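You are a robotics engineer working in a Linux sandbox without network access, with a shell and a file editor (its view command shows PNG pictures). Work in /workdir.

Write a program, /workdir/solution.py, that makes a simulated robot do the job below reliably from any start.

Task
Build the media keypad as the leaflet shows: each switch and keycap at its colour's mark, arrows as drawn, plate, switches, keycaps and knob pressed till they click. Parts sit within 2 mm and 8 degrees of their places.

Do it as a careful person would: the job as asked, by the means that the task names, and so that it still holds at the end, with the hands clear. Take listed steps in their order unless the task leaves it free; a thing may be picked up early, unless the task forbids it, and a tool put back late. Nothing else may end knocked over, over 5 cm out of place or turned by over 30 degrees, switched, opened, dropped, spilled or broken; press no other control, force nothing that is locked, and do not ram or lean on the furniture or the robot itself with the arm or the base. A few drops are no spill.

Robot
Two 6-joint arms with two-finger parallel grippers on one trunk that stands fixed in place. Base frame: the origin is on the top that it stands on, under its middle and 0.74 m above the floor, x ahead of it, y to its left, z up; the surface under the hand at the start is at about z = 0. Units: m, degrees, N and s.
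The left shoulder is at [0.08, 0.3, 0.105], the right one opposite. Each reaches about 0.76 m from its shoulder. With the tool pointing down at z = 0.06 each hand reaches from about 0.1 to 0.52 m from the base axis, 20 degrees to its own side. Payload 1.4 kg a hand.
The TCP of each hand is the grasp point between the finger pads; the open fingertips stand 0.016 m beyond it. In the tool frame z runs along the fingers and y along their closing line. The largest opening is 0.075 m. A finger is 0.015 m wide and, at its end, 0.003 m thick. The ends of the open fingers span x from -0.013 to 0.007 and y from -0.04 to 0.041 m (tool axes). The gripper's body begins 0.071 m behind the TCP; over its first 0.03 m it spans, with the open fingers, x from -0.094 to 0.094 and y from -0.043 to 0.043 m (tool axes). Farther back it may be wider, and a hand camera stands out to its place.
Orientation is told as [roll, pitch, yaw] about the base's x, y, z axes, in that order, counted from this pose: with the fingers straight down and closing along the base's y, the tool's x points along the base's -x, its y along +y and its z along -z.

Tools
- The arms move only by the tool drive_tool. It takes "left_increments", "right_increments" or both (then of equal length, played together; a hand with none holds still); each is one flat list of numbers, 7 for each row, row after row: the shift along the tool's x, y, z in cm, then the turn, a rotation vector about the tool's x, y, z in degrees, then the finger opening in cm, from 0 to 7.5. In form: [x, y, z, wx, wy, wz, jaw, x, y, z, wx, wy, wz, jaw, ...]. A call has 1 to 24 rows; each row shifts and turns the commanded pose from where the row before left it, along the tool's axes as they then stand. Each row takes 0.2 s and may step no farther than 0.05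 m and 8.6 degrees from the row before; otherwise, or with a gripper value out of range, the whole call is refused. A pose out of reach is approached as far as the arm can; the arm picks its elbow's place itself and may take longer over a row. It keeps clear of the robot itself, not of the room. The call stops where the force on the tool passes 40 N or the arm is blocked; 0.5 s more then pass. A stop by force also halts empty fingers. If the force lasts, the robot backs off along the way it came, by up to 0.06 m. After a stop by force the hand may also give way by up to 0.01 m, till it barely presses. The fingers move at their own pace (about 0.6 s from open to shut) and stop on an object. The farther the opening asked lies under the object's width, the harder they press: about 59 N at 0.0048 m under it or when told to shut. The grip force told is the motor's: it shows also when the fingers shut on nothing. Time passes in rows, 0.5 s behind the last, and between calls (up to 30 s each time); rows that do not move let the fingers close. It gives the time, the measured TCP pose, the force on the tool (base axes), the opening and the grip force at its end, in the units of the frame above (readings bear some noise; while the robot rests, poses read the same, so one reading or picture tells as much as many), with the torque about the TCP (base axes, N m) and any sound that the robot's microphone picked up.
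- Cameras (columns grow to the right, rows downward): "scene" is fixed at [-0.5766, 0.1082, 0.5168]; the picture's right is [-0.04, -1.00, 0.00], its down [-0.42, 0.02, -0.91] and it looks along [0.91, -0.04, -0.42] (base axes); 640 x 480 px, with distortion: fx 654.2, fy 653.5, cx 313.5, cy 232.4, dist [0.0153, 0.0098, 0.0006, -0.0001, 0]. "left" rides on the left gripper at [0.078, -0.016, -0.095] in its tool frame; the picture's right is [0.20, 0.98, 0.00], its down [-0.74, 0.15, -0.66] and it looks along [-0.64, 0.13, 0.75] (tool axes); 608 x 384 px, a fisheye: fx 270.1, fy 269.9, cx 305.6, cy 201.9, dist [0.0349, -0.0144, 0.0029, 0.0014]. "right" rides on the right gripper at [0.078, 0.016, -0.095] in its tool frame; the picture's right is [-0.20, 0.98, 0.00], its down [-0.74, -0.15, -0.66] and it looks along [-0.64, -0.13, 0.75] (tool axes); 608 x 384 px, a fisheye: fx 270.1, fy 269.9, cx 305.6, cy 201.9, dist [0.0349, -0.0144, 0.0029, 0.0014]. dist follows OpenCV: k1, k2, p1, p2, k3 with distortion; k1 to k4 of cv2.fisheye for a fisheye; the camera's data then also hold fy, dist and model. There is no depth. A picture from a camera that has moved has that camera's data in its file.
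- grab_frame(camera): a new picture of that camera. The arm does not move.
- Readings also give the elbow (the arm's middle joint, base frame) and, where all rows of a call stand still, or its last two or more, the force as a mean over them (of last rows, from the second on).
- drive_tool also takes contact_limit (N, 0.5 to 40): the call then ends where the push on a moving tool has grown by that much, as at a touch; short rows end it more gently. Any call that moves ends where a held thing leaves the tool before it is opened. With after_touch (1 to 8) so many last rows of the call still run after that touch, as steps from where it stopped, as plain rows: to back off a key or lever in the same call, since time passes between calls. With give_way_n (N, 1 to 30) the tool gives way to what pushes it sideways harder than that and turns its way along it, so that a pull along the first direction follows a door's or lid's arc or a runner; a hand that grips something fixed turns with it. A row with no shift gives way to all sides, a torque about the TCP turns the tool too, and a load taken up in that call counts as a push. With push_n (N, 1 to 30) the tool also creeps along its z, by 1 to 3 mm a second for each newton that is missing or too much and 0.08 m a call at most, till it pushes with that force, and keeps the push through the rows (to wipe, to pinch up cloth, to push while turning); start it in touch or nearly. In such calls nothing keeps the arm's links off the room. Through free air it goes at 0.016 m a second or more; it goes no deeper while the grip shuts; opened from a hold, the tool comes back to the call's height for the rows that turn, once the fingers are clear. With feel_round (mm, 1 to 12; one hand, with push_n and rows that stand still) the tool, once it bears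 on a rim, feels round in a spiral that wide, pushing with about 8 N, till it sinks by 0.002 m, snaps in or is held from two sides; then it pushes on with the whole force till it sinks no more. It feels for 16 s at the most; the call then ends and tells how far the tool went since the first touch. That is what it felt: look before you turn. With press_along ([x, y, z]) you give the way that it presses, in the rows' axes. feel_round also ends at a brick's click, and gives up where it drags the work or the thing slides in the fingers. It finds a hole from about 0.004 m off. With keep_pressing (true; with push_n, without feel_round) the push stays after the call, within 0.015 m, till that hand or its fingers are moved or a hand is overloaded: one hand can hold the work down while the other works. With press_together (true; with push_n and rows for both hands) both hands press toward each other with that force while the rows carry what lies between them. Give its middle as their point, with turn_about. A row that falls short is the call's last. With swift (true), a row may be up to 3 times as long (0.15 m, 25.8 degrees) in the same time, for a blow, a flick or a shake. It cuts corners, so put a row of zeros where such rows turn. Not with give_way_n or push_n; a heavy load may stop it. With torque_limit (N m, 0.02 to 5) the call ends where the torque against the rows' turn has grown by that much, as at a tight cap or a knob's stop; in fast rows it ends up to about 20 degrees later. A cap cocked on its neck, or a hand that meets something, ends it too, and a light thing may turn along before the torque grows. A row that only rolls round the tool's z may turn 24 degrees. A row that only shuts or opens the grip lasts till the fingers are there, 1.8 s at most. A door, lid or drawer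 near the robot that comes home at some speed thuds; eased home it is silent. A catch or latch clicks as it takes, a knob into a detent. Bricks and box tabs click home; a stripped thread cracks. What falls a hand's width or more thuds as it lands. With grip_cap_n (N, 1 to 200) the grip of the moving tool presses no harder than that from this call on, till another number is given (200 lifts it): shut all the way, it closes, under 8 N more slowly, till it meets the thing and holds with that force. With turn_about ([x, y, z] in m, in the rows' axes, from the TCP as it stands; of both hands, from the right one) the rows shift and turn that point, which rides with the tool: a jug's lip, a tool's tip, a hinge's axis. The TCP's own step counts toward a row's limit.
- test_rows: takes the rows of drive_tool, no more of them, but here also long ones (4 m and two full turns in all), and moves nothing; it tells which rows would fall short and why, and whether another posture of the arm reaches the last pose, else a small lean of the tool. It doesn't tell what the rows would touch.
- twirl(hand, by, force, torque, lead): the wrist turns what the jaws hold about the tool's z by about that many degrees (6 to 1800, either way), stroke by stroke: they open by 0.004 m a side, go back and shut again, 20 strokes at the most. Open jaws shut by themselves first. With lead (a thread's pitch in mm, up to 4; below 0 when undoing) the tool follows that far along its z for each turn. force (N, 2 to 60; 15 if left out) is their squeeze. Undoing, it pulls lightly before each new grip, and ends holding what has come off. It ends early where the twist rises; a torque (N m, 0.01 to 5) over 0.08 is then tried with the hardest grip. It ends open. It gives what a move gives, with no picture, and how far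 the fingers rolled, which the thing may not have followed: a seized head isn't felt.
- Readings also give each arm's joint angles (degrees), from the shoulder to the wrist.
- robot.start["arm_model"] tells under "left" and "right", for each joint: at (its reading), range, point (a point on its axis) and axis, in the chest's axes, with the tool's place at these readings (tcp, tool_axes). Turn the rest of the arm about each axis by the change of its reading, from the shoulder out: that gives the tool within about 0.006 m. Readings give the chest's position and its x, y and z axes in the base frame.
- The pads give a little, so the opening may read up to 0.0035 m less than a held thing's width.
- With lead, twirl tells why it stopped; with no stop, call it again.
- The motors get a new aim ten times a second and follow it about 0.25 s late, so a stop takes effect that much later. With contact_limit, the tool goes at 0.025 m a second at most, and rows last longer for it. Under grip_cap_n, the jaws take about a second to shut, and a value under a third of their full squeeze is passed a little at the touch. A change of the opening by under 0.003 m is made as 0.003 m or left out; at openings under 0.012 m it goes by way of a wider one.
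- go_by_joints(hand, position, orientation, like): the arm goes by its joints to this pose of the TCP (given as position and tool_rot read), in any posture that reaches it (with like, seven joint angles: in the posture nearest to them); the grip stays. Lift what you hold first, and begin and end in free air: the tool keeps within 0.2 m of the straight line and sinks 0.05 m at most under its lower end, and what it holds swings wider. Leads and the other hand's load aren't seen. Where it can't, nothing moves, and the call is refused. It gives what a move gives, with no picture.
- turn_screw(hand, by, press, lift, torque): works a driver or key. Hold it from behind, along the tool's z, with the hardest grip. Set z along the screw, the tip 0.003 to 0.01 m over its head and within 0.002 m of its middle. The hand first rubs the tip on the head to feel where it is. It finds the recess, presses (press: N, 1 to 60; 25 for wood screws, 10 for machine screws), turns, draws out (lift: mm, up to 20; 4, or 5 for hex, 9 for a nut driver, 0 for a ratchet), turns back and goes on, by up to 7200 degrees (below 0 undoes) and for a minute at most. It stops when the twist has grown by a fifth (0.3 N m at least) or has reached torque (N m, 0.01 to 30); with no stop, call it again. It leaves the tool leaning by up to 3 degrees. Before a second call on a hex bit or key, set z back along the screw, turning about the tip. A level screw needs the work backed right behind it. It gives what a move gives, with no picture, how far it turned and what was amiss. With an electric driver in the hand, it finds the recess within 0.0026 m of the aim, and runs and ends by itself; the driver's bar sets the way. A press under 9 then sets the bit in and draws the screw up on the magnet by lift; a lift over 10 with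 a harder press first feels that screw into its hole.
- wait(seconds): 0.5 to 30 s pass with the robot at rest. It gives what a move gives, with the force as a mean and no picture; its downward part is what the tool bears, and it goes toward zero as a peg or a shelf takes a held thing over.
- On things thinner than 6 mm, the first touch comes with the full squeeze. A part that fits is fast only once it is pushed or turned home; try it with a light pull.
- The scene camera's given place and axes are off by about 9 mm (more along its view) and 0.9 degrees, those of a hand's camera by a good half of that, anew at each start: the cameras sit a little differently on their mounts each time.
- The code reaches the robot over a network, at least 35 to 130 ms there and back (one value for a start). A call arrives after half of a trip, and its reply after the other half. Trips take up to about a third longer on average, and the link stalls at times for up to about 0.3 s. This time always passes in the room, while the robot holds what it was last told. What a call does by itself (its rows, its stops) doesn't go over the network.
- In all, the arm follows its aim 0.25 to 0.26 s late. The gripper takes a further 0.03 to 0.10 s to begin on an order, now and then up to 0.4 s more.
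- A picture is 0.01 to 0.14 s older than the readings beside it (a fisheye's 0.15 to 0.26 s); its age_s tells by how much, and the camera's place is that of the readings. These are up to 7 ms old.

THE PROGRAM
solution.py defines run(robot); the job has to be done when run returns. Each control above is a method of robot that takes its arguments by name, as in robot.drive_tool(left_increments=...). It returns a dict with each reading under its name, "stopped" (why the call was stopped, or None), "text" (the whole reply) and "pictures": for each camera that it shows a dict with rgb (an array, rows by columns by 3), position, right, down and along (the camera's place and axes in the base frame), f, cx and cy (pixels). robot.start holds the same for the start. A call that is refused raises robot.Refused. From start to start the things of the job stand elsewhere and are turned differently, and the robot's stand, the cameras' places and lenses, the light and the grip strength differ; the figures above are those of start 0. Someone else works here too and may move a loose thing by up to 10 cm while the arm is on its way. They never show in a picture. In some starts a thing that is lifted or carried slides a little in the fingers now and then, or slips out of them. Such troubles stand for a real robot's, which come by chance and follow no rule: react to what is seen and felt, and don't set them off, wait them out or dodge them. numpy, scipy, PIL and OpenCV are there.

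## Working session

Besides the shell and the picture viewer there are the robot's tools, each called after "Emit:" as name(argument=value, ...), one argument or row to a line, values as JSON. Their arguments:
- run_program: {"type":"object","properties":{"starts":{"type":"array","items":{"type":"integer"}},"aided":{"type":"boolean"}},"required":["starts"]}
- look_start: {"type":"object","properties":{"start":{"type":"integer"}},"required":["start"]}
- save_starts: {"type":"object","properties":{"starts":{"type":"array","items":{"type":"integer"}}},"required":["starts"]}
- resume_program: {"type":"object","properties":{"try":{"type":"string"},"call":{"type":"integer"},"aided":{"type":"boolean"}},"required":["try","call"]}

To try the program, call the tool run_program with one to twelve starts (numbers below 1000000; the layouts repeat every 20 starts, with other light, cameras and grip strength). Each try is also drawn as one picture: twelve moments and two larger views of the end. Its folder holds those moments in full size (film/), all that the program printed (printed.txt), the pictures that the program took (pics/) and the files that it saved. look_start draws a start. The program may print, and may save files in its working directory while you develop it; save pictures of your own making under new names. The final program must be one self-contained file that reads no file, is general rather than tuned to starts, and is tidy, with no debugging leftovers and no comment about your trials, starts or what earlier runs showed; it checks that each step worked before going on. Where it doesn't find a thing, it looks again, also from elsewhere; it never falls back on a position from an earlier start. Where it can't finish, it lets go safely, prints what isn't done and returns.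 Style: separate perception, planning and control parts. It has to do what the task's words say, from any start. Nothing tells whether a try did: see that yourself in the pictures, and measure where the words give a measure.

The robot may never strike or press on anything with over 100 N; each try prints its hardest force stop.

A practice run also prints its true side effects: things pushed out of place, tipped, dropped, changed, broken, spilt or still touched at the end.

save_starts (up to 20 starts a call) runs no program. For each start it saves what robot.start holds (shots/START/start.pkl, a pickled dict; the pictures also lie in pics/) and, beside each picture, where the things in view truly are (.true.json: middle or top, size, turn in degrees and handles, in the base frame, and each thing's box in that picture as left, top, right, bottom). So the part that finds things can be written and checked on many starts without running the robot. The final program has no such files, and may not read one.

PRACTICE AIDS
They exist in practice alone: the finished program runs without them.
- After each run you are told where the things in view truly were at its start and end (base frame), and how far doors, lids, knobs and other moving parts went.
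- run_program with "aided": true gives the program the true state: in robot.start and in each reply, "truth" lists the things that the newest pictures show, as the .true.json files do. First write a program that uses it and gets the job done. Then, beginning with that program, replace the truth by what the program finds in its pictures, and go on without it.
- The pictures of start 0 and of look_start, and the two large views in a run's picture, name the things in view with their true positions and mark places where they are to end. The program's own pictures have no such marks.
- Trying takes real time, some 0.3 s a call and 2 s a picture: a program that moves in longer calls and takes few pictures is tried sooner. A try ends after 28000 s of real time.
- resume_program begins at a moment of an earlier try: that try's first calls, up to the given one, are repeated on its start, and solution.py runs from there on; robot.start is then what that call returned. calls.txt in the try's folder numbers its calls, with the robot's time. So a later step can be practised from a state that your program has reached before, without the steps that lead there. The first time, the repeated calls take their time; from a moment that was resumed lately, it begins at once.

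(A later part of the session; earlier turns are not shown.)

```bash
cd /workdir; cat src/b_shapes.py src/h_control.py
```

```text
# ======================================================================================
# The parts and the robot, as known beforehand
# ======================================================================================
# The keypad's x points toward the knob and the colour marks lie at -y. Each part's origin
# is the middle of its lowest face when it stands as it will in the keypad.

COLOURS = ("red", "yellow", "green", "blue", "purple")
KEY_X = dict(zip(COLOURS, (-64, -41, -18, 5, 28)))
KNOB_X = 58
PINS = ((-81, 15), (-81, -15), (81, 0))


def bore(radius, low, high, x=0.0, y=0.0):
    return prism(ring(radius, low, x, y, 12), high - low)


def taper(low_half, low, high_half, high, corner=0.0):
    return np.vstack([rectangle(low_half, low_half, low, corner=corner), rectangle(high_half, high_half, high, corner=corner)])


def case_shape():
    solids = [Solid("black", prism(rectangle(87.4, 22.6, 3, corner=1.5), 9), step=4),
              *(Solid("black", prism(rectangle(72, 3.5, 12, y=y), 3.3), step=8) for y in (-15.6, 15.6)),
              Solid("black", prism(rectangle(88, 23.5, 0), 4), step=None)]
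    for pin in PINS:
        solids.append(Solid("brass", bore(3.7, 12, 15.4, *pin)))
        solids.append(Solid("brass", np.vstack([bore(2.2, 15.4, 21.8, *pin), ring(0.8, 24, *pin, 12)])))
    return solids


def board_shape():
    holes = [bore(2.88, 0, 1.4, *pin) for pin in PINS] + [bore(2.27, 0, 1.4, x) for x in KEY_X.values()]
    return [Solid("board", prism(rectangle(88, 23.95, 0, corner=3), 1.4), holes, step=4),
            Solid("steel", prism(rectangle(6, 6, 1.4, KNOB_X), 5.2), step=None),
            Solid("steel", bore(3, 6.6, 19, KNOB_X)),
            Solid("steel", prism(rectangle(4.5, 3.7, 1.4, 40, 20.5), 3.2), step=None)]


def plate_shape():
    holes = [bore(2.92, -0.1, 5, *pin) for pin in PINS]
    holes += [taper(7.3, -0.1, 7.17, 5) + x * X for x in (*KEY_X.values(), KNOB_X)]
    holes.append(prism(rectangle(6, 6, -0.1, 40, 21), 5.1))
    marks = [Solid(colour, prism(rectangle(6.96, 2.95, 5, x, -19), 0.03), step=3) for colour, x in KEY_X.items()]
    return [Solid("white", prism(rectangle(89, 26, -0.1, corner=3.5), 5.1), holes, step=4), *marks]


def switch_shape(colour):
    return [Solid("black", prism(ring(1.9, 0, sides=8), 3)),
            Solid("black", taper(6.55, 3.05, 6.91, 7.57, 0.94)),
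            Solid(colour, taper(7.62, 7.57, 7.62, 8.65)),
            Solid(colour, taper(7.6, 8.65, 6.53, 13.91, 1.84)),
            Solid("white", taper(2.61, 13.91, 2.61, 17.91), step=1.2)]


CAP_TOP = 10.93


def keycap_shape(colour):
    def arrow(back, tip, half):
        return np.array([(back, -half, CAP_TOP), (back, half, CAP_TOP), (tip, 0, CAP_TOP)])

    double = [arrow(-4.04, -0.29, 2.88), arrow(0.23, 4.04, 2.88)]
    signs = {"red": [ring(3.1, CAP_TOP, sides=12)], "yellow": [half * (-1, 1, 1) for half in double],
             "green": [arrow(-2.18, 3.28, 4.25)], "blue": double, "purple": [rectangle(2.85, 2.85, CAP_TOP)]}
    body = np.vstack([rectangle(9.03, 9.03, 0, corner=2.23), rectangle(7.71, 7.71, CAP_TOP, corner=1.95)])
    return [Solid(colour, body), *(Solid("white", prism(sign, 0.05), step=1.2) for sign in signs[colour])]


def knob_shape():
    rings = [ring(radius, z, sides=24) for radius, z in ((10.66, 0), (10.66, 14.4), (10.4, 14.9))]
    return [Solid("black", np.vstack(rings), step=2.5)]


# One finger in the tool's frame, with its pad at y = 0: its cross sections from tip to root.
TIP_X, TIP_Z = 1.5, 15.5
TIP = np.array([TIP_X, 0, TIP_Z])
FINGER = ([(6.9, 0, TIP_Z), (6.9, 2.8, TIP_Z), (-3.9, 0, TIP_Z), (-3.9, 2.8, TIP_Z), (-15.7, 0, 2.6)],
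          [(7.05, 0.86, -11.7), (7.05, 7.5, -11.7), (-28.7, 0.86, -11.7), (-28.7, 4, -11.7)],
          [(7, 3.4, -53.9), (7, 25.2, -53.9), (-66.3, 3.4, -53.9), (-66.3, 8, -53.9)],
          [(7, 4.4, -78.4), (7, 25, -78.4), (-86, 4.4, -78.4), (-86, 12, -78.4)])


def fingers_shape(opening):
    return [Solid("finger", (np.array(low + high) + opening / 2 * Y) * (1, side, 1), step=3)
            for side in (1, -1) for low, high in zip(FINGER, FINGER[1:])]


def hand_probes(opening):
    """Points on the outside of the fingers, the gripper's body, the camera and the wrist."""
    heights = (-78.4, -53.9, -11.7, 2.6, TIP_Z)
    sections = [(7, 25, -86, 12), (7, 25, -66, 8), (7, 7.5, -29, 4), (7, 5, -16, 2), (7, 2.8, -3.9, 2.8)]
    finger = [(7, 0, TIP_Z), (-3.9, 0, TIP_Z), (-16, 0, 2.6)]
    for z in (TIP_Z, 9, 2.6, -4.5, -12, -25, -40, -54, -71):
        corners = np.array([np.interp(z, heights, values) for values in zip(*sections)])
        finger += [(*point, z) for point in np.linspace(corners[:2], corners[2:], 4)]
    finger = np.array(finger) + opening / 2 * Y
    boxes = (((-94, 10), range(-45, 46, 15), (-71, -101)), ((63, 97), (-33, 0, 33), (-83, -117)),
             ((-80, -8), (-36, 36), (-140, -210)))
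    return np.vstack([finger, finger * (1, -1, 1), *(list(itertools.product(*box)) for box in boxes)])


def hand_balls(opening, sign):
    """Centres and radii of the balls that the robot keeps clear of itself."""
    finger = np.array([(0, 0, 8, 11), (-10, -1, -31, 26), (-13, 8, -65, 29), (-78, 10, -63, 24)]) + (0, opening / 2, 0, 0)
    balls = np.vstack([finger, finger * (1, -1, 1, 1), (-43, 0, -119, 32), (-48, 0, -180, 43), (84, sign * 19, -115, 20)])
    return balls[:, :3], balls[:, 3]


@dataclass
class Design:
    """What the leaflet tells of a part, and how it is handled."""

    name: str
    solids: list
    tone: str               # the colour by which it is spotted
    seat: tuple = ()        # its origin in the keypad
    turns: tuple = (0,)     # the turns about its upright at which it looks the same
    rests: tuple = ()       # the other ways in which it may lie, as turns about its x and y
    widths: dict = None     # for each turn of the fingers about its upright, the width between them
    grip: tuple = ()        # the point that is gripped
    floor: float = 0        # how low the fingers may reach on it
    rim: float = 0          # how high over its seat it is caught when the aim is off
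    sunk: float = 0         # how high it seems to stand at most once it has gone in
    force: float = 0        # the hardest push (N) to make it click; none where it only lies in place
    crown: tuple = ()       # the point on which a fingertip may press it home
    clarity: float = 0      # the share of its outline that a picture must show for it to be recognised

    def resting(self):
        """Its poses on a level top, upright first."""
        points = np.vstack([solid.vertices for solid in self.solids])
        frames = [turn(X, roll) @ turn(Y, pitch) for roll, pitch in ((0, 0), *self.rests)]
        return [shift(z=-apply(frame, points)[:, 2].min()) @ frame for frame in frames]

    def grasps(self):
        """Tool poses in its frame, with their widths. However the tool is pitched, it reaches to the floor."""
        for yaw, width in self.widths.items():
            for pitch in range(-180, 180, 15):
                slant = abs((pitch + 45) % 90 - 45) * DEG
                depth = (self.grip[2] - self.floor - 5.4 * np.sin(slant)) / np.cos(slant)
                axes = turn(Z, yaw) @ pose(rotation=POINTING_DOWN) @ turn(Y, pitch)
                yield shift(*self.grip) @ axes @ shift(-TIP_X, 0, depth - TIP_Z), width


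def designs():
    """The case, then the other parts in the leaflet's order."""
    quarters = (0, 90, 180, 270)
    yield Design("keypad case", case_shape(), "brass")
    yield Design("circuit board", board_shape(), "green", (0, 0, 15.4), rests=((0, 12), (0, -12), (0, 25), (0, -25)),
                 widths=dict.fromkeys(quarters, 12), grip=(KNOB_X, 0, 4.5), floor=2.8, rim=8.6, sunk=4.5)
    yield Design("switch plate", plate_shape(), "white", (0, 0, 17),
                 widths={0: 52, 180: 52}, grip=(0, 0, 2.5), floor=0.8, rim=7, sunk=3.2, force=32, crown=(0, 15, 5))
    for colour, x in KEY_X.items():
        yield Design(colour + " key switch", switch_shape(colour), colour, (x, 0, 14.44), quarters, ((0, 99), (0, 31)),
                     widths=dict.fromkeys(quarters, 15), grip=(0, 0, 11.5), floor=9.4,
                     rim=4.6, sunk=1.5, force=20, crown=(0, 0, 18), clarity=0.71)
    for colour, x in KEY_X.items():
        yield Design(colour + " keycap", keycap_shape(colour), colour, (x, 0, 30.3),
                     quarters if colour in ("red", "purple") else (0,), ((97, 0), (-97, 0), (0, 97), (0, -97), (180, 0)),
                     widths=dict.fromkeys(quarters, 17.5), grip=(0, 0, 5.5), floor=3.5,
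                     rim=2.2, sunk=0.5, force=24, crown=(0, 0, CAP_TOP), clarity=0.86)
    twelfths = tuple(range(0, 360, 30))
    yield Design("volume knob", knob_shape(), "black", (KNOB_X, 0, 24), twelfths, ((0, 90),),
                 widths=dict.fromkeys(twelfths, 21.3), grip=(0, 0, 7.5), floor=5,
                 rim=10.5, sunk=4, force=32, crown=(0, 0, 15), clarity=0.85)


class Chain:
    """The links of one arm: swivel, shoulder, elbow, wrist pitch, wrist yaw and roll."""

    LOW = np.array([-148, -88, 2, -88, 2, -118.0])
    HIGH = np.array([173, 118, 175, 88, 178, 118.0])
    SHOULDER = np.array([20, 0, 105.0])
    UPPER, FORE, BEND, WRIST = 264.0, 252.25, 13.77, 74.5
    TOOL = np.array([44, 0, 165.9])
    PARKED = np.array([0, -20, 115, 82, 90, 0.0])

    def __init__(self, side):
        self.sign = 1 if side == "right" else -1
        self.foot = np.array([60, -self.sign * 300.0, 0])

    def skeleton(self, joints):
        """Places of the shoulder, the elbow and the two wrist axes, for one set of joint angles or a stack."""
        swivel, shoulder, elbow, pitch = np.moveaxis(joints, -1, 0)[:4, ..., None] * DEG
        outward = np.cos(swivel) * X + self.sign * np.sin(swivel) * Y
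        slopes = (shoulder, shoulder + elbow - self.BEND * DEG, shoulder + elbow + pitch)
        points = [self.foot + self.SHOULDER[0] * outward + self.SHOULDER[2] * Z]
        for length, slope in zip((self.UPPER, self.FORE, self.WRIST), slopes):
            points.append(points[-1] + length * (np.sin(slope) * outward + np.cos(slope) * Z))
        return points

    def tool(self, joints):
        swivel, shoulder, elbow, pitch, yaw, roll = np.moveaxis(joints, -1, 0) * DEG
        axes = (spin_about(2, self.sign * swivel) @ spin_about(1, shoulder + elbow + pitch)
                @ spin_about(0, self.sign * (yaw - np.pi / 2)) @ spin_about(2, self.sign * roll))
        tools = np.tile(np.eye(4), (*np.shape(swivel), 1, 1))
        tools[..., :3, :3], tools[..., :3, 3] = axes, self.skeleton(joints)[-1] + axes @ self.TOOL
        return tools

    def slopes(self, joints, point=(0, 0, 0)):
        """Twist of a point of the tool per degree of each joint."""
        here, *nudged = self.tool(np.vstack([joints, joints + 0.01 * np.eye(6)])) @ pose(point)
        return np.array([twist_between(here, there) for there in nudged]).T / 0.01

    def joints(self, tools):
        """Joint angles for one tool pose or a stack of them; NaN where out of reach."""
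        axes = tools[..., :3, :3]
        wrist = tools[..., :3, 3] - axes @ self.TOOL - self.foot
        swivel = np.arctan2(wrist[..., 1], wrist[..., 0])
        cos, sin = np.cos(swivel)[..., None], np.sin(swivel)[..., None]
        ahead = cos * axes[..., 0, :] + sin * axes[..., 1, :]
        aside = cos * axes[..., 1, :] - sin * axes[..., 0, :]
        slope = np.arctan2(ahead[..., 2], axes[..., 2, 2]) % (2 * np.pi)
        out = np.hypot(wrist[..., 0], wrist[..., 1]) - self.SHOULDER[0] - self.WRIST * np.sin(slope)
        up = wrist[..., 2] - self.SHOULDER[2] - self.WRIST * np.cos(slope)
        fold = (out ** 2 + up ** 2 - self.UPPER ** 2 - self.FORE ** 2) / (2 * self.UPPER * self.FORE)
        fold = np.arccos(np.where(np.abs(fold) < 1, fold, np.nan))
        shoulder = np.arctan2(out, up) - np.arctan2(self.FORE * np.sin(fold), self.UPPER + self.FORE * np.cos(fold))
        elbow = fold + self.BEND * DEG
        yaw = np.pi / 2 - self.sign * np.arcsin(aside[..., 2].clip(-1, 1))
        roll = self.sign * np.arctan2(aside[..., 0], aside[..., 1])
        return np.stack([self.sign * swivel, shoulder, elbow, slope - shoulder - elbow, yaw, roll], -1) / DEG

    def margin(self, joints):
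        """Degrees left to the nearest joint limit or to a stretched elbow."""
        low = np.maximum(self.LOW, (-180, -180, self.BEND + 12, -180, 0, -180))
        return np.nan_to_num(np.minimum(joints - low, self.HIGH - joints).min(-1), nan=-90)

    def clearance(self, joints, centres, radii):
        """Room left between balls on the tool and the robot itself, the other arm being parked."""
        shoulder, elbow, wrist, _ = (point[:, None] for point in self.skeleton(joints))
        hand = apply(self.tool(joints), centres)
        balls = np.concatenate([hand, wrist, (2 * wrist + elbow) / 3], 1) * (1, -self.sign, 1)
        capsules = (((0, 0, 0), (0, 0, 22), 53), ((7, 0, 74), (-257, 0, 674), 23),
                    ((65, 220, 40), (65, 380, 40), 32), ((65, -220, 40), (65, -380, 40), 32),
                    ((80, -300, 105), (-10, -300, 353), 65), ((210, -300, 160), (215, -300, 250), 80),
                    ((215, -300, 260), (215, -300, 400), 130))
        room = np.min([distance_to_segment(balls, np.array(start), np.array(end)) - radius
                       for start, end, radius in capsules], axis=0) - np.r_[radii, 40, 35]
        return np.minimum(room.min(1), (distance_to_segment(hand, shoulder, elbow) - radii - 43).min(1))


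# ======================================================================================
# Control
# ======================================================================================


class Arm(Hand):
    """Moves one arm. Goals are true poses; the aim is what the joints were last told."""

    STIFFNESS = np.array([80, 80, 80, 10, 10, 10]) * 1000 * DEG ** 2
    STICTION = np.array([0.1, 0.15, 0.2, 0.03, 0.06, 0.05])
    PULSE_GAIN = np.array([0.5, 0.6, 0.6, 0.45, 0.45, 0.45])
    FINE = (1, 3, 4, 5)     # the shoulder and the wrist, which suffice for the last millimetres

    def __init__(self, robot, belief, side):
        super().__init__(belief, side, robot.start)
        self.robot = robot
        self._aim_at(self.joints)
        self.jaws = 75.0
        self.reply = robot.start
        self.clicks = 0
        self.adrift = True

    @property
    def force(self):
        return np.array(self.reply[self.side + "_contact_force"])

    @property
    def lag(self):
        """By how much friction holds each joint back; the shoulder's grows with its load."""
        reach = np.hypot(*(self.chain.tool(self.joints)[:2, 3] - self.chain.foot[:2]))
        return np.array([0.17, max(0.25, 0.0015 * reach), 0.42, 0.28, 0.24, 0.3])

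    def _call(self, control, **arguments):
        """Tells whether the robot did all that it was asked to."""
        try:
            self._take(control(**arguments))
            if not self.reply["stopped"] and "out of reach" not in self.reply["text"]:
                return True
        except self.robot.Refused:
            pass
        self._aim_at(self.joints)
        self.adrift = True
        return False

    def _take(self, reply):
        self.reply = reply
        self.read(reply)
        note_reply(self, reply)
        heard = " ".join(line for line in reply["text"].lower().splitlines() if line.startswith("heard"))
        self.clicks += heard.count("snap") + heard.count("click")

    def _row(self, tool):
        """The next row toward a pose. The robot takes rows to two decimals, so the rest is carried on."""
        step = inverse(self.command) @ tool
        row = np.r_[step[:3, 3] / 10, spin_vector(step[:3, :3]) / DEG, self.jaws / 10].round(2)
        self.command = self.command @ pose(row[:3] * 10, spin(row[3:6] * DEG))
        return row

    def _aim_at(self, joints):
        self.aim, self.command = joints, self.chain.tool(joints)

    def drive(self, aims, step=40.0):
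        """Leads the aim through sets of joint angles, with a row or more for each. Tells whether all rows ran."""
        rows = []
        for aim in np.clip(aims, self.chain.LOW, self.chain.HIGH):
            way = self.chain.tool(np.linspace(self.aim, aim, 21))
            distance, angle = np.max([gap(*pair) for pair in zip(way, way[1:])], axis=0) * 20
            count = int(max(distance / step, angle / 7.5)) + 1
            rows += [self._row(tool) for tool in self.chain.tool(np.linspace(self.aim, aim, count + 1)[1:])]
            self.aim = aim
        for first in range(0, len(rows), 24):
            increments = {self.side + "_increments": np.ravel(rows[first:first + 24]).tolist()}
            if not self._call(self.robot.drive_tool, **increments):
                return False
        return True

    def run(self, path):
        """Leads the joints through a path of readings, each aim ahead by what friction holds back."""
        lead, lag, here, aims = self.aim - self.joints, self.lag, self.joints, []
        for joints in path:
            way = joints - here
            lead = lead + np.clip(np.abs(way) / 0.3, 0, 1) * (lag * np.sign(way) - lead)
            aims.append(joints + lead)
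            here = joints
        return self.drive(aims)

    def line(self, goal):
        """Moves straight to a true pose."""
        start = self.pose
        twist, (distance, angle) = twist_between(start, goal), gap(start, goal)
        shares = np.linspace(0, 1, int(max(distance / 8, angle / 2.5)) + 2)[1:]
        return self.run([self.joints_near(moved(start, twist * share), np.zeros(3)) for share in shares])

    def trim(self, goal, point, tolerances):
        """Brings a point of the tool to its place at a goal by short pulses, which move a stuck joint by little.

        It ends where the joints that hold still give way, since the hand then bears on something.
        """
        resting, elbow = (self.aim + self.joints) / 2, self.joints[2]
        for _ in range(8):
            miss = self.joints_near(goal, point, self.FINE) - self.joints
            off = np.abs(miss) > tolerances
            if not off.any() or elbow - self.joints[2] > 0.8:
                break
            pulse = np.sign(miss) * (self.lag + self.STICTION) + miss.clip(-0.6, 0.6) * (1 / self.PULSE_GAIN - 1)
            resting = np.where(off, self.joints + miss, resting)
            if not self.drive([resting + off * pulse, resting, resting]):
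                return False
        return True

    def sink(self, goal, point):
        """Lowers a point of the tool to its height at a goal by the shoulder alone, so that the wrist stays as it is."""
        way = self.joints_near(goal, point, self.FINE)[1] - self.joints[1]
        aims = np.tile(self.aim, (2, 1))
        aims[:, 1] = self.joints[1] + self.lag[1] + np.array([-0.1, way])
        return self.drive(aims, step=2.5)

    def push(self, point, force):
        """Presses with a point of the tool. Each joint is aimed ahead by what its share of the force bends it."""
        bend = self.chain.slopes(self.joints, point)[:3].T @ force / self.STIFFNESS
        return self.drive([self.joints + bend + self.lag * np.tanh(bend)] * 2, step=12)

    def relax(self):
        self.drive([self.joints], step=20)

    def align_aim(self, joints):
        """Tells the motors a pose outright, so that the aim is known again."""
        tool = self.chain.tool(np.clip(joints, self.chain.LOW, self.chain.HIGH))
        angles = Rotation.from_matrix(tool[:3, :3] @ POINTING_DOWN).as_euler("xyz", degrees=True).round()
        position = tool[:3, 3].round()
        aim = self.chain.joints(tool_pose(position, angles))
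        goal = {"position": (position / 1000).tolist(), "orientation": angles.tolist(), "like": self.reply[self.side + "_joint angles"]}
        if self.chain.margin(aim) > 0 and self._call(self.robot.go_by_joints, hand=self.side, **goal):
            self._aim_at(aim)
            self.adrift = False

    def set_jaws(self, opening):
        self.jaws = float(np.clip(opening, 0, 75))
        self.drive([self.aim])

    def picture(self):
        self.drive([self.aim])
        reply = self.robot.grab_frame(camera=self.side)
        note_picture(self, reply)
        self.view = View(reply["pictures"][self.side])
        return self.view
```

```bash
cd /workdir; cat src/e_sight.py
```

```text
# ======================================================================================
# Perception: spotting and recognising the parts
# ======================================================================================

VIVID = {"red": (0.45, 0.75), "yellow": (0.4, 0.7), "green": (0.12, 0.32), "blue": (0.17, 0.4), "purple": (0.15, 0.35)}
NEAR = 235.0    # how close a small part has to be to be recognised
PLAY = np.array([0.8, 0.8, 0, 0, 0, 0.5 * DEG])    # how far the board and the plate can lie off on the pins
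SEEN_AS = {"board": "green", "brass": "yellow"}


def tone_matches(rgb, table):
    """How well each colour matches each tone, from 0 to 1, given the table's brightness."""
    grey = rgb.mean(-1)
    chroma = (rgb - grey[..., None]) / (grey[..., None] + 10)
    strengths = chroma @ np.array([CHROMA[colour] for colour in COLOURS]).T
    matches = {colour: ramp(strengths[..., index], *VIVID[colour]) * (strengths.argmax(-1) == index)
               for index, colour in enumerate(COLOURS)}
    pale = 1 - sum(matches.values())
    matches.update(white=pale * ramp(grey / table, 0.75, 1.05), black=pale * ramp(grey / table, 0.6, 0.35), steel=pale)
    return matches | {tone: matches[colour] for tone, colour in SEEN_AS.items()}


@dataclass
class Blob:
    """A patch of one tone in a picture."""

    tone: str
    pixels: np.ndarray
    eye: np.ndarray
    ray: np.ndarray     # toward its middle, in the room's axes
    solid_angle: float
    backdrop: float     # the height of the known things behind it

    def at(self, height):
        return self.eye + self.ray * (height - self.eye[2]) / self.ray[2]

    @property
    def distance(self):
        return np.linalg.norm(self.at(10) - self.eye)

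    @property
    def area(self):
        return self.solid_angle * self.distance ** 2


class Look:
    """A picture at half size, sorted by colour, with what the robot and the known parts take up of it."""

    def __init__(self, view, camera, scene, robot_balls, leaflet):
        self.view, self.camera, self.scene, self.eye = view, camera, scene, camera[:3, 3]
        rgb = cv2.resize(view.rgb, None, fx=0.5, fy=0.5, interpolation=cv2.INTER_AREA)
        self.pixels = np.stack(np.indices(rgb.shape[:2])[::-1], -1) * 2 + 0.5
        rays = view.rays(self.pixels)
        self.rays = rays @ camera[:3, :3].T
        depth, self.tones, entry = (values.reshape(rgb.shape[:2]) for values in cast(scene, rays.reshape(-1, 3)))
        self.heights = np.where(entry > 0, self.eye[2] + depth * self.rays[..., 2], 0)
        self.taken = grown(binary_fill_holes(entry >= 0) & (entry != 0), 3)
        offsets, radii = robot_balls[:, :3] - self.eye, robot_balls[:, 3]
        robot = (self.rays @ offsets.T > np.sqrt(((offsets ** 2).sum(1) - radii ** 2).clip(1))).any(-1)
        self.outside_robot = view.shows(self.pixels) & ~grown(entry == 0, 2) & ~robot
        self.open = self.outside_robot & (self.rays[..., 2] < -0.42) & ~leaflet.hides(self.eye, self.rays)
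        level = rgb[self.open & ~self.taken].reshape(-1, 3)
        level = level if len(level) > 100 else rgb.reshape(-1, 3)
        greys = level[np.ptp(level, axis=1) <= max(0.25, np.percentile(np.ptp(level, axis=1) / (level.max(1) + 1), 10)) * (level.max(1) + 1)]
        self.balance = greys.mean() / greys.mean(0)
        self.rgb = rgb * self.balance
        self.table = np.percentile((level * self.balance).max(1), 40)
        self.matches = tone_matches(self.rgb, self.table)

    def shown(self, points):
        """Whether the view to these points of the room is open, and their pixels at half size."""
        pixels = (self.view.project(apply(inverse(self.camera), points)) / 2).astype(int)
        columns, rows = np.moveaxis(pixels.clip(0, np.array(self.open.shape[::-1]) - 1), -1, 0)
        return self.open[rows, columns], (rows, columns)

    def covers(self, point, distance):
        return np.linalg.norm(point - self.eye) < distance and self.shown(ring(15, point[2], *point[:2], 6))[0].all()

    def blobs(self, tone):
        """The patches of a tone that no known part accounts for."""
        known = grown(np.isin(self.tones, [TONES.index(other) for other in TONES if SEEN_AS.get(other, other) == tone]), 3)
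        if tone == "black":
            known |= self.taken & np.isin(self.tones, [TONES.index("board"), NOTHING])
        mask = (self.matches[tone] > 0.5) & self.open & ~known
        count, labels = cv2.connectedComponents(np.uint8(grown(mask, 1)))
        members = [(labels == label) & mask for label in range(1, count)]
        return [Blob(tone, self.pixels[member], self.eye, unit(self.rays[member].mean(0)),
                     member.sum() * 4 / self.view.focal.prod(), np.median(self.heights[member])) for member in members]

    def labels(self):
        """What each pixel tells of the table."""
        brightness = self.rgb.max(-1) / self.table
        vivid = sum(self.matches[colour] for colour in COLOURS) > 0.5
        labels = np.where(vivid | (brightness < 0.62), Ground.CLUTTER, Ground.BARE)
        labels[self.taken] = Ground.UNSEEN
        return labels


def grown(mask, pixels):
    return cv2.dilate(np.uint8(mask), np.ones((2 * pixels + 1,) * 2, np.uint8)) > 0


class Patch:
    """The pixels around a blob, against which guesses of a part's pose are tried."""

    TELLING = [TONES.index("white"), TONES.index("steel")]

    def __init__(self, look, blob):
        self.look, self.blob = look, blob
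        low, high = blob.pixels.min(0), blob.pixels.max(0)
        border = min(20, 4 + 0.45 * (high - low).max())
        step = max(1, np.sqrt((high - low + 2 * border).prod() / 2000))
        pixels = np.stack(np.meshgrid(*(np.arange(a - border, b + border, step) for a, b in zip(low, high))), -1)
        colours = look.view.sample(pixels).clip(0).reshape(-1, 3) * look.balance
        pixels = pixels.reshape(-1, 2)
        self.rays = look.view.rays(pixels)
        self.cover = np.where(look.view.shows(pixels), cast(look.scene, self.rays)[0], 0)
        matches = tone_matches(colours, look.table)
        self.matches = np.array([matches.get(tone, np.zeros(len(colours))) for tone in TONES])
        outline = cv2.convexHull(np.float32(blob.pixels))
        self.own = matches[blob.tone] * np.array([cv2.pointPolygonTest(outline, tuple(pixel), True) > -3 for pixel in pixels])
        self.matches[NOTHING] = 1 - self.own
        self.main = np.array([SEEN_AS.get(tone, tone) == blob.tone for tone in TONES])

    def _tones(self, solids, frame):
        depth, tones, _ = cast([(solids, frame)], self.rays)
        return np.where(depth < self.cover, tones, NOTHING)

    def centred(self, solids, frame):
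        """The pose shifted on the level so that the shape's main tone lies on the blob."""
        shown = self.main[self._tones(solids, frame)]
        if not shown.any():
            return frame
        up = self.look.camera[2, :3]
        found, drawn = (ray * (frame[:3, 3] @ up + 10) / (ray @ up) for ray in (self.own @ self.rays, shown @ self.rays))
        return pose(found - drawn) @ frame

    def mismatch(self, solids, frame):
        """The pixels that disagree with a pose, as a share of the blob. Signs and stems count more."""
        tones = self._tones(solids, frame)
        wrong = 1 - self.matches[tones, np.arange(len(tones))]
        telling = np.isin(tones, self.TELLING) | (self.main[tones] & (self.matches[TONES.index("white")] > 0.5))
        return (wrong * (1 + 2 * telling)).sum() / max(self.own.sum(), 1)


def fitted(look, part, frame, shifts, turns):
    """Fits a part near a pose in the camera's frame, given how far off it may be in its own axes."""
    axes = twist_axes(frame[:3, :3])
    doubt = axes @ spread(shifts, turns) @ axes.T
    return Fit(look.view, part.solids, frame, doubt, look.scene, hunt(look.view, part.solids, frame, doubt, look.scene))


def recognise(look, blob, parts):
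    """The part among these that a blob shows, lying on the table or on a known thing, with its fit; or None."""
    patch, to_camera, guesses = Patch(look, blob), inverse(look.camera), []
    floors = (0, blob.backdrop - 2) if 12 < blob.backdrop < 45 else (0,)
    for part, floor in itertools.product(parts, floors):
        middle = (part.points.min(0) + part.points.max(0)) / 2 * (not part.large)
        for index, rest in enumerate(part.design.resting()):
            for yaw in range(0, 360 // (1 if index else len(part.design.turns)), 15):
                frame = shift(z=floor) @ turn(Z, yaw) @ rest
                frame[:2, 3] += (blob.at(apply(frame, middle)[2]) - apply(frame, middle))[:2]
                frame = patch.centred(part.solids, to_camera @ frame)
                guesses.append((patch.mismatch(part.solids, frame) + 0.03 * bool(index), part, floor, frame))
    tried, results = [], []
    for _, part, floor, frame in sorted(guesses, key=lambda guess: guess[0]):
        if len(tried) < 7 and all(other is not part or gap(frame, before)[1] > 20 for other, before in tried):
            tried.append((part, frame))
            doubt = ((6, 4, 8), (4, 8, 6)) if part.large else ((2, 2, 5), 10) if floor else ((1.5, 1.5, 4), (3, 3, 8))
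            fit = fitted(look, part, frame, *doubt)
            results.append((patch.mismatch(part.solids, fit.pose) + 0.6 * (1 - fit.support), part, fit))
    results.sort(key=lambda result: result[0])
    note_guesses(look, blob, results)
    fault, part, fit = results[0]
    by_edges = fit.support > 0.85 and fit.length > (300 if part.large else 60)
    allowed = part.lenience + (0.65 if not by_edges else 1.4 if part.large else 1.0)
    return (part, fit) if fault < allowed and fit.support > max(0.6, part.design.clarity - part.lenience) else None


def arrow_scores(view, part, frame, others):
    """How well a keycap's top matches its arrow at each quarter turn; nothing where the top is hidden."""
    step = 0.5
    grid = np.stack([*np.mgrid[-14:15, -14:15] * step, np.full((29, 29), CAP_TOP)], -1)
    seen, distance = apply(frame, grid), np.linalg.norm(frame[:3, 3])
    hidden = cast(others, unit(seen[3:-3, 3:-3].reshape(-1, 3)))[0] < distance - 5
    facing = -unit(frame[:3, 3]) @ frame[:3, 2]
    if hidden.any() or facing < 0.35 or not view.shows(view.project(seen)).all():
        return np.zeros(4)
    top = np.float32(view.sample(view.project(seen)) @ contrast("white", part.design.tone))
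    sign = np.isfinite(cast([(part.solids[1:], shift(z=1000))], unit(grid.reshape(-1, 3) + 1000 * Z))[0])
    sign = cv2.GaussianBlur(np.float32(sign.reshape(29, 29)), (0, 0), distance / view.focal[0] / step)[3:-3, 3:-3]
    scores = [cv2.matchTemplate(top, np.rot90(sign, quarter).copy(), cv2.TM_CCOEFF_NORMED).max() for quarter in range(4)]
    note_arrow(part, distance, facing, scores)
    return np.array(scores) * facing * (130 / distance) ** 2


def recognise_by_marks(look, blobs, part):
    """The fit of a large part that is found by its pins or colour marks, or None."""
    marks = [(SEEN_AS.get(solid.tone, solid.tone), solid.centre) for solid in part.solids
             if solid.tone in HUES and solid.radius < 15]
    blobs = [blob for blob in blobs if 8 < blob.area < 600 and blob.distance < 400]
    pairs = [(blob, centre) for tone, centre in marks for blob in blobs if blob.tone == tone]
    eye, guesses = look.eye, []
    for (first, near), (second, far) in itertools.combinations(pairs, 2):
        seen, meant = second.at(far[2]) - first.at(near[2]), far - near
        if np.hypot(*meant[:2]) < 20 or not 0.85 < np.hypot(*seen[:2]) / np.hypot(*meant[:2]) < 1.2:
            continue
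        frame = turn(Z, (np.arctan2(seen[1], seen[0]) - np.arctan2(meant[1], meant[0])) / DEG)
        frame[:3, 3] = eye + (first.at(near[2]) - eye) * np.hypot(*meant[:2]) / np.hypot(*seen[:2]) - frame[:3, :3] @ near
        met = {}
        for blob, centre in pairs:
            miss = np.linalg.norm(np.cross(apply(frame, centre) - eye, blob.ray))
            met[id(blob)] = max(met.get(id(blob), 0), ramp(miss, 10, 2))
        guesses.append((sum(met.values()), frame))
    for score, frame in sorted(guesses, key=lambda guess: -guess[0])[:3]:
        if score > 2.4:
            fit = fitted(look, part, inverse(look.camera) @ frame, (4, 4, 8), (3, 2, 3))
            note_guesses(look, None, [(score, part, fit)])
            if fit.support > 0.6 and fit.length > 200:
                return fit
    return None


class Ground:
    """A map of the table that tells where it is bare and where something lies."""

    CELL, CORNER, SHAPE = 2.0, np.array([-300, -760]), (560, 760)
    UNSEEN, BARE, CLUTTER = range(3)

    def __init__(self):
        self.points = np.stack([*(np.indices(self.SHAPE) * self.CELL + self.CORNER[:, None, None]), np.zeros(self.SHAPE)], -1)
        self.labels = np.full(self.SHAPE, self.UNSEEN, np.uint8)
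        self.distance = np.full(self.SHAPE, 560.0)

    def cells(self, points):
        cells = ((points[..., :2] - self.CORNER) / self.CELL + 0.5).astype(int).clip(0, np.array(self.SHAPE) - 1)
        return cells[..., 0], cells[..., 1]

    def update(self, look):
        """Takes over what a picture shows from about as near as any before it."""
        distance = np.linalg.norm(self.points - look.eye, axis=-1)
        cells = np.nonzero(distance < self.distance + 40)
        shown, pixels = look.shown(self.points[cells])
        labels = look.labels()[pixels]
        told = shown & ((labels != self.UNSEEN) | (self.labels[cells] != self.BARE))
        cells, labels = (cells[0][told], cells[1][told]), labels[told]
        self.labels[cells] = labels
        self.distance[cells] = np.where(labels == self.UNSEEN, 560, distance[cells])


class Leaflet:
    """The leaflet on its stand, found as a sheet that is brighter than what lies around it in every picture.

    Its frame lies in the middle of its foot, with x toward the back.
    """

    HALF, HEIGHT, DEPTH, LEAN = 210, 265, 190, 0.5

    def __init__(self):
        self.frame, self.pictures = None, []
        profile = ((0, 0), (self.LEAN * self.HEIGHT, self.HEIGHT), (self.DEPTH, 0))
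        self.solid = Solid("white", [(x, y, z) for x, z in profile for y in (-self.HALF - 10, self.HALF + 10)], step=None)

    def gather(self, view, usable, camera):
        """Keeps a picture's brightness at half size, with a function that tells the camera's pose and its doubt."""
        red = cv2.resize(view.rgb[..., 0], None, fx=0.5, fy=0.5, interpolation=cv2.INTER_AREA)
        self.pictures.append((view, np.where(usable, np.log(cv2.medianBlur(red, 3) + 10), np.nan), camera))

    def _scores(self, places, reach):
        """How well the pictures show the sheet's border at each place, given as x, y and yaw."""
        slope = np.array([self.LEAN, 0, 1]) * self.HEIGHT
        border = [(y * Y, -X, unit(slope)) for y in np.linspace(-0.9, 0.9, 8) * self.HALF]
        border += [(slope + y * Y, unit(slope), -unit(slope)) for y in np.linspace(-0.8, 0.8, 4) * self.HALF]
        border += [(share * slope + side * self.HALF * Y, side * Y, -side * Y) for share in (0.1, 0.3, 0.55, 0.8) for side in (-1, 1)]
< truncated lines 275-278 >
...elf.pictures:
            frame, doubt = camera()
            frame = np.float32(inverse(frame))
            pixels = np.float32(view.project(points @ frame[:3, :3].T + frame[:3, 3])) / 2
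            levels = cv2.remap(level, pixels[..., 0], pixels[..., 1], cv2.INTER_NEAREST, borderValue=np.nan)
            scores += np.nansum(((levels[:, 1::2] - levels[:, ::2]) / 0.4).clip(-1, 1), axis=1) / (1 + doubt ** 2)
        return scores

    def locate(self):
        """Tries places all over the table that face the robot, then closes in on the best."""
        random = np.random.default_rng(2)
        back, side, yaw = random.uniform((250, -550, -70), (700, 550, 70), (30000, 3)).T
        middles = (back + 1j * side) * np.exp(1j * yaw * DEG)
        places = np.c_[middles.real, middles.imag, yaw]
        places = places[np.argsort(-self._scores(places, 35))[:400]]
        for reach in (30, 25, 20, 16, 14, 12):
            steps = reach * np.array([0.45, 0.45, 0.12]) * random.standard_normal((16, *places.shape))
            tried = places + steps * np.sign(np.arange(16))[:, None, None]
            scores = self._scores(tried.reshape(-1, 3), reach).reshape(16, -1)
            places = tried[scores.argmax(0), np.arange(len(places))][np.argsort(-scores.max(0))[:8 * reach]]
        self.frame = shift(*places[0, :2]) @ turn(Z, places[0, 2])
        note_leaflet(self, scores.max())

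    def hides(self, eye, rays):
        if self.frame is None:
            return np.zeros(rays.shape[:-1], bool)
        depth = self.solid.depth(apply(inverse(self.frame), eye), rays.reshape(-1, 3) @ self.frame[:3, :3])
        return np.isfinite(depth).reshape(rays.shape[:-1])

    def intrusion(self, points):
        """How far points reach into the leaflet, or into the unknown room behind it; negative outside."""
        if self.frame is None:
            return np.full(points.shape[:-1], -np.inf)
        x, y, z = np.moveaxis(apply(inverse(self.frame), points), -1, 0)
        return np.maximum(np.min([x - self.LEAN * z, self.HALF + 10 - np.abs(y), self.HEIGHT - z], axis=0), x - self.DEPTH)


class Sight:
    """Takes pictures and keeps the belief, the map and the list of unexplained blobs up to date."""

    def __init__(self, belief, hands, parts, scene):
        self.belief, self.hands, self.parts = belief, hands, parts
        self.keypad, self.mounted = parts[0], {}
        self.ground, self.sightings = Ground(), []
        self.leaflet = Leaflet()
        self.leaflet.gather(SceneView(scene), True, lambda: (camera_pose(scene), 0.9))
        self.table_points = [np.zeros(2), *(hand.chain.foot[:2] for hand in hands)]

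    def known(self):
        return [part for part in self.parts if part.frame is not None]

    def held_by(self, hand):
        return next((part for part in self.parts if part.holder is hand), None)

    def seat(self, part):
        """A part's place in the keypad. The plate, once it is on, tells where the windows are."""
        seat = shift(*part.design.seat)
        plate = self.parts[2]
        return self.mounted[plate] @ inverse(shift(*plate.design.seat)) @ seat if plate in self.mounted else seat

    def sitting(self, part):
        """The nearest of a part's seats, and its pose in the frame of that seat."""
        seats = [self.seat(part) @ turn(Z, yaw) for yaw in part.design.turns]
        in_keypad = inverse(self.keypad.pose) @ part.pose
        seat = min(seats, key=lambda seat: gap(seat, in_keypad)[1])
        return seat, inverse(seat) @ in_keypad

    def is_seated(self, part, margin):
        """Whether a part that is not held stands in its seat, within so many mm at its far ends."""
        ends = np.c_[PINS, np.zeros(3)] if part.large else ring(11, 0, sides=4)
        misses = np.abs(apply(self.sitting(part)[1], ends) - ends)
        return not part.holder and (misses < margin + (part.design.sunk - 0.5) / 2 * Z).all()

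    def lose(self, part):
        """Notes that a part has slipped from the fingers. From just over its seat it may have dropped into it."""
        seat, sitting = self.sitting(part) if self.keypad.frame is not None else (None, shift(z=np.inf))
        part.forget()
        if np.hypot(*sitting[:2, 3]) < 4 and sitting[2, 3] < part.design.rim + 10:
            part.put(self.keypad.pose @ seat @ shift(z=1), spread(2, 2 if part.large else 8))

    def mount(self, part):
        """Enters a part as mounted. A large one keeps the bit of play with which it was last seen."""
        seat, sitting = self.sitting(part)
        play = twist_between(np.eye(4), sitting).clip(-PLAY, PLAY)
        self.mounted[part] = frame = moved(seat, play * part.large)
        self.keypad.take_on(part, frame)
        part.forget()

    def _learn(self, hand, located, fit, floor):
        guess, jacobian = relative(hand.riding(hand.seat, hand.seat_block), located)
        soften = np.linalg.inv(np.eye(6) + fit.information @ floor)
        gradient = fit.gradient + fit.information @ twist_between(guess, fit.pose)
        self.belief.learn(jacobian, soften @ fit.information, soften @ gradient)

    def fit_fingers(self, hand, view):
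        located = (hand.pose, hand.jacobian())
        guess, jacobian = relative(hand.riding(hand.seat, hand.seat_block), located)
        doubt, floor = self.belief.doubt(jacobian), spread(0.1, 0.05)
        fit = Fit(view, hand.fingers, guess, doubt + floor, start=hunt(view, hand.fingers, guess, doubt))
        if fit.support > 0.6:
            self._learn(hand, located, fit, floor)

    def _scene(self, hand, parts):
        to_camera = inverse(hand.camera)
        return [(hand.fingers, inverse(hand.seat))] + [(part.solids, to_camera @ part.pose) for part in parts]

    def visible(self, hand, tools, points):
        """The share of some points that would show from each tool pose, past the fingers and what they hold."""
        seen = apply(np.linalg.inv(tools @ hand.seat), points)
        scene = self._scene(hand, [part for part in self.parts if part.holder is hand])
        free = np.isinf(cast(scene, unit(seen).reshape(-1, 3))[0]).reshape(seen.shape[:2])
        return (free & hand.view.shows(hand.view.project(seen))).mean(1)

    @staticmethod
    def _floor(part):
        """What no fit of a part can tell, since its shape is known only so well."""
        return spread(0.15, 0.1) if part.large else spread(0.3, 1)

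    def follow(self, hand, view, part):
        """Fits one part where it is believed to be, or close by. Gives None where too little of it would show."""
        guess, jacobian = relative(hand.riding(hand.seat, hand.seat_block), part.located())
        if np.linalg.norm(guess[:3, 3]) > (420 if part.large else 260):
            return None
        if not view.shows(view.project(guess[:3, 3]), -60 if part.large else 8):
            return None
        floor, own = self._floor(part), jacobian[:, part.block]
        others = self._scene(hand, [other for other in self.known() if other is not part
                                    and gap(other.pose, part.pose)[0] < 40 + other.radius + part.radius])
        best, choice = 0.57, None
        for rarity, frame, leeway in part.alternatives():
            if best > 0.95 - rarity:
                break
            start, doubt = guess @ inverse(part.frame) @ frame, self.belief.doubt(jacobian) + own @ leeway @ own.T
            fit = Fit(view, part.solids, start, doubt + floor, others, hunt(view, part.solids, start, doubt, others))
            enough = fit.length > (150 if part.large else 30)
            if not enough and not rarity:
                return None
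            drift = twist_between(start, fit.pose)
            surprise = drift @ np.linalg.solve(doubt + floor, drift)
            score = fit.support - rarity - max(0, surprise - 12) / 100
            note_fit(hand, view, part, fit, surprise, rarity)
            if enough and score > best and not (part.holder and part.strays(hand.seat @ fit.pose)):
                best, choice = score, (frame, leeway, fit)
        if not choice:
            return False
        part.frame, leeway, fit = choice
        self.belief.loosen(part.block, leeway)
        self._learn(hand, part.located(), fit, floor)
        if part.has_arrow:
            part.vote(arrow_scores(view, part, fit.pose, others))
        return True

    def _register(self, hand, part, fit):
        """Enters a part that was just recognised, with what is likely of how it lies."""
        frame = hand.camera @ fit.pose
        rest = min(part.design.resting(), key=lambda rest: np.linalg.norm(rest[2, :3] - frame[2, :3]))
        lowest = apply(frame, part.points)[:, 2].min()
        if part is self.keypad:
            height, height_doubt, lean_doubt = 0, 0.2, 0.2
        elif part.large or lowest > 10:
            height, height_doubt, lean_doubt = lowest, 10, 8
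        else:
            height, height_doubt, lean_doubt = 1.5, 2, 3
        frame[:3, :3] = spin(np.cross(frame[:3, :3] @ rest[2, :3], Z)) @ frame[:3, :3]
        frame[2, 3] = rest[2, 3] + height
        part.put(frame, spread((40, 40, height_doubt), (lean_doubt, lean_doubt, 20)))
        self._learn(hand, part.located(), fit, self._floor(part))
        self.table_points.append(part.pose[:2, 3])
        for other in self.known():
            if part.large and other is not part and other.design.tone == part.design.tone and not other.holder:
                if (np.abs(apply(inverse(part.pose), other.pose[:3, 3]))[:2] < part.points.max(0)[:2]).all():
                    other.forget()
        self.sightings = [blob for blob in self.sightings if blob.tone != part.design.tone
                          or np.linalg.norm(blob.at(10) - part.pose[:3, 3]) > part.radius + 5]
        note_found(part)

    def _look(self, hand, view):
        balls = [np.linspace((0, 0, 0, 50), (0, 0, 70, 45), 3), np.linspace((0, 0, 100, 32), (-80, 0, 500, 32), 20)]
        for other in self.hands:
            links = [other.chain.foot, *other.chain.skeleton(other.joints), other.pose[:3, 3]][:3 if other is hand else None]
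            balls += [np.linspace((*start, 55), (*end, 55), 9) for start, end in zip(links, links[1:])]
        near = [part for part in self.known() if gap(part.pose, hand.camera)[0] < 650]
        return Look(view, hand.camera, self._scene(hand, near), np.vstack(balls), self.leaflet)

    def survey(self, hand, view, wanted=()):
        """Makes the most of a picture. A wanted part that should show and does not is forgotten."""
        for part in sorted(self.known(), key=lambda part: (not part.holder, not part.large, part not in wanted)):
            if self.follow(hand, view, part) is False and part in wanted:
                part.forget()
        look = self._look(hand, view)
        for part in self.parts[:3]:
            if part.frame is None and part not in self.mounted and self._find_large(hand, look, part):
                look = self._look(hand, view)
        self.ground.update(look)
        self.sightings = [blob for blob in self.sightings if blob.eye is look.eye or not look.covers(blob.at(10), NEAR)]
        blobs = self._small_blobs(look)
        found = [blob for blob in blobs if blob.distance < NEAR and self._find_small(hand, look, blob)]
        if found:
            self.ground.update(self._look(hand, view))
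        self.sightings += [blob for blob in blobs if all(blob is not other for other in found)]
        return look

    def overlook(self, hand, view):
        """The same for a wide view with empty fingers, which also serves to place the camera and the leaflet."""
        self.fit_fingers(hand, view)
        look, joints = self.survey(hand, view), hand.joints
        self.leaflet.gather(view, look.outside_robot & ~look.taken, lambda: (hand.tools_at(joints) @ hand.seat, hand.doubt()))

    def _find_large(self, hand, look, part):
        if part.design.tone in COLOURS:
            blobs = [blob for blob in look.blobs(part.design.tone) if blob.area > 1200]
            self.sightings += blobs
            results = (recognise(look, blob, [part]) for blob in blobs if blob.area > 3500 and blob.distance < 380)
            fit = next((result[1] for result in results if result), None)
        else:
            fit = recognise_by_marks(look, [blob for colour in COLOURS for blob in look.blobs(colour)], part)
        if fit:
            self._register(hand, part, fit)
        return bool(fit)

    @staticmethod
    def _small_blobs(look):
        return [blob for tone in (*COLOURS, "black") for blob in look.blobs(tone)
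                if (150 if tone == "black" else 45) < blob.area < 900]

    def _alike(self, tone):
        """The small parts of a tone that still lie about."""
        return [part for part in self.parts[3:] if part.design.tone == tone and part not in self.mounted and not part.holder]

    def _find_small(self, hand, look, blob):
        alike = self._alike(blob.tone)
        part, fit = (alike and recognise(look, blob, alike)) or (None, None)
        if part:
            self._register(hand, part, fit)
        return bool(part)

    def confirm(self, hand, view, part):
        """Recognises a small part anew from close by, and corrects a wrong first impression."""
        frame, part.frame = part.frame, None
        look = self._look(hand, view)
        part.frame = frame
        middle = apply(frame, part.points.mean(0))
        blobs = [blob for blob in self._small_blobs(look)
                 if blob.tone == part.design.tone and np.linalg.norm(np.cross(middle - blob.eye, blob.ray)) < 10]
        if blobs:
            found, fit = recognise(look, max(blobs, key=lambda blob: blob.area), self._alike(part.design.tone)) or (None, None)
            turns = {*part.design.turns, 90, 180, 270}
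            if found and (found is not part or min(gap(frame @ turn(Z, yaw), look.camera @ fit.pose)[1] for yaw in turns) > 20):
                part.forget()
                self._register(hand, found, fit)

    def outside(self, points):
        """How far points lie outside the stretch of table that the robot and the parts have been seen on."""
        sides = ConvexHull(self.table_points).equations
        return (points[..., :2] @ sides[:, :2].T + sides[:, 2]).max(-1).clip(0)

    def bare_spots(self, room, count, radius):
        """Points well apart on bare table among the parts, nearest first to where both arms work best."""
        bare = np.uint8((self.ground.labels == Ground.BARE) & (room.tops == 0))
        roomy = cv2.distanceTransform(bare, cv2.DIST_L2, 3) * Ground.CELL > radius
        points = self.ground.points[::5, ::5][roomy[::5, ::5]]
        spots = []
        for point in sorted(points[self.outside(points) < 30], key=lambda point: np.hypot(point[0] - 300, point[1] / 2)):
            if len(spots) < count and all(np.linalg.norm(point - spot) > 45 for spot in spots):
                spots.append(point)
        return spots
```

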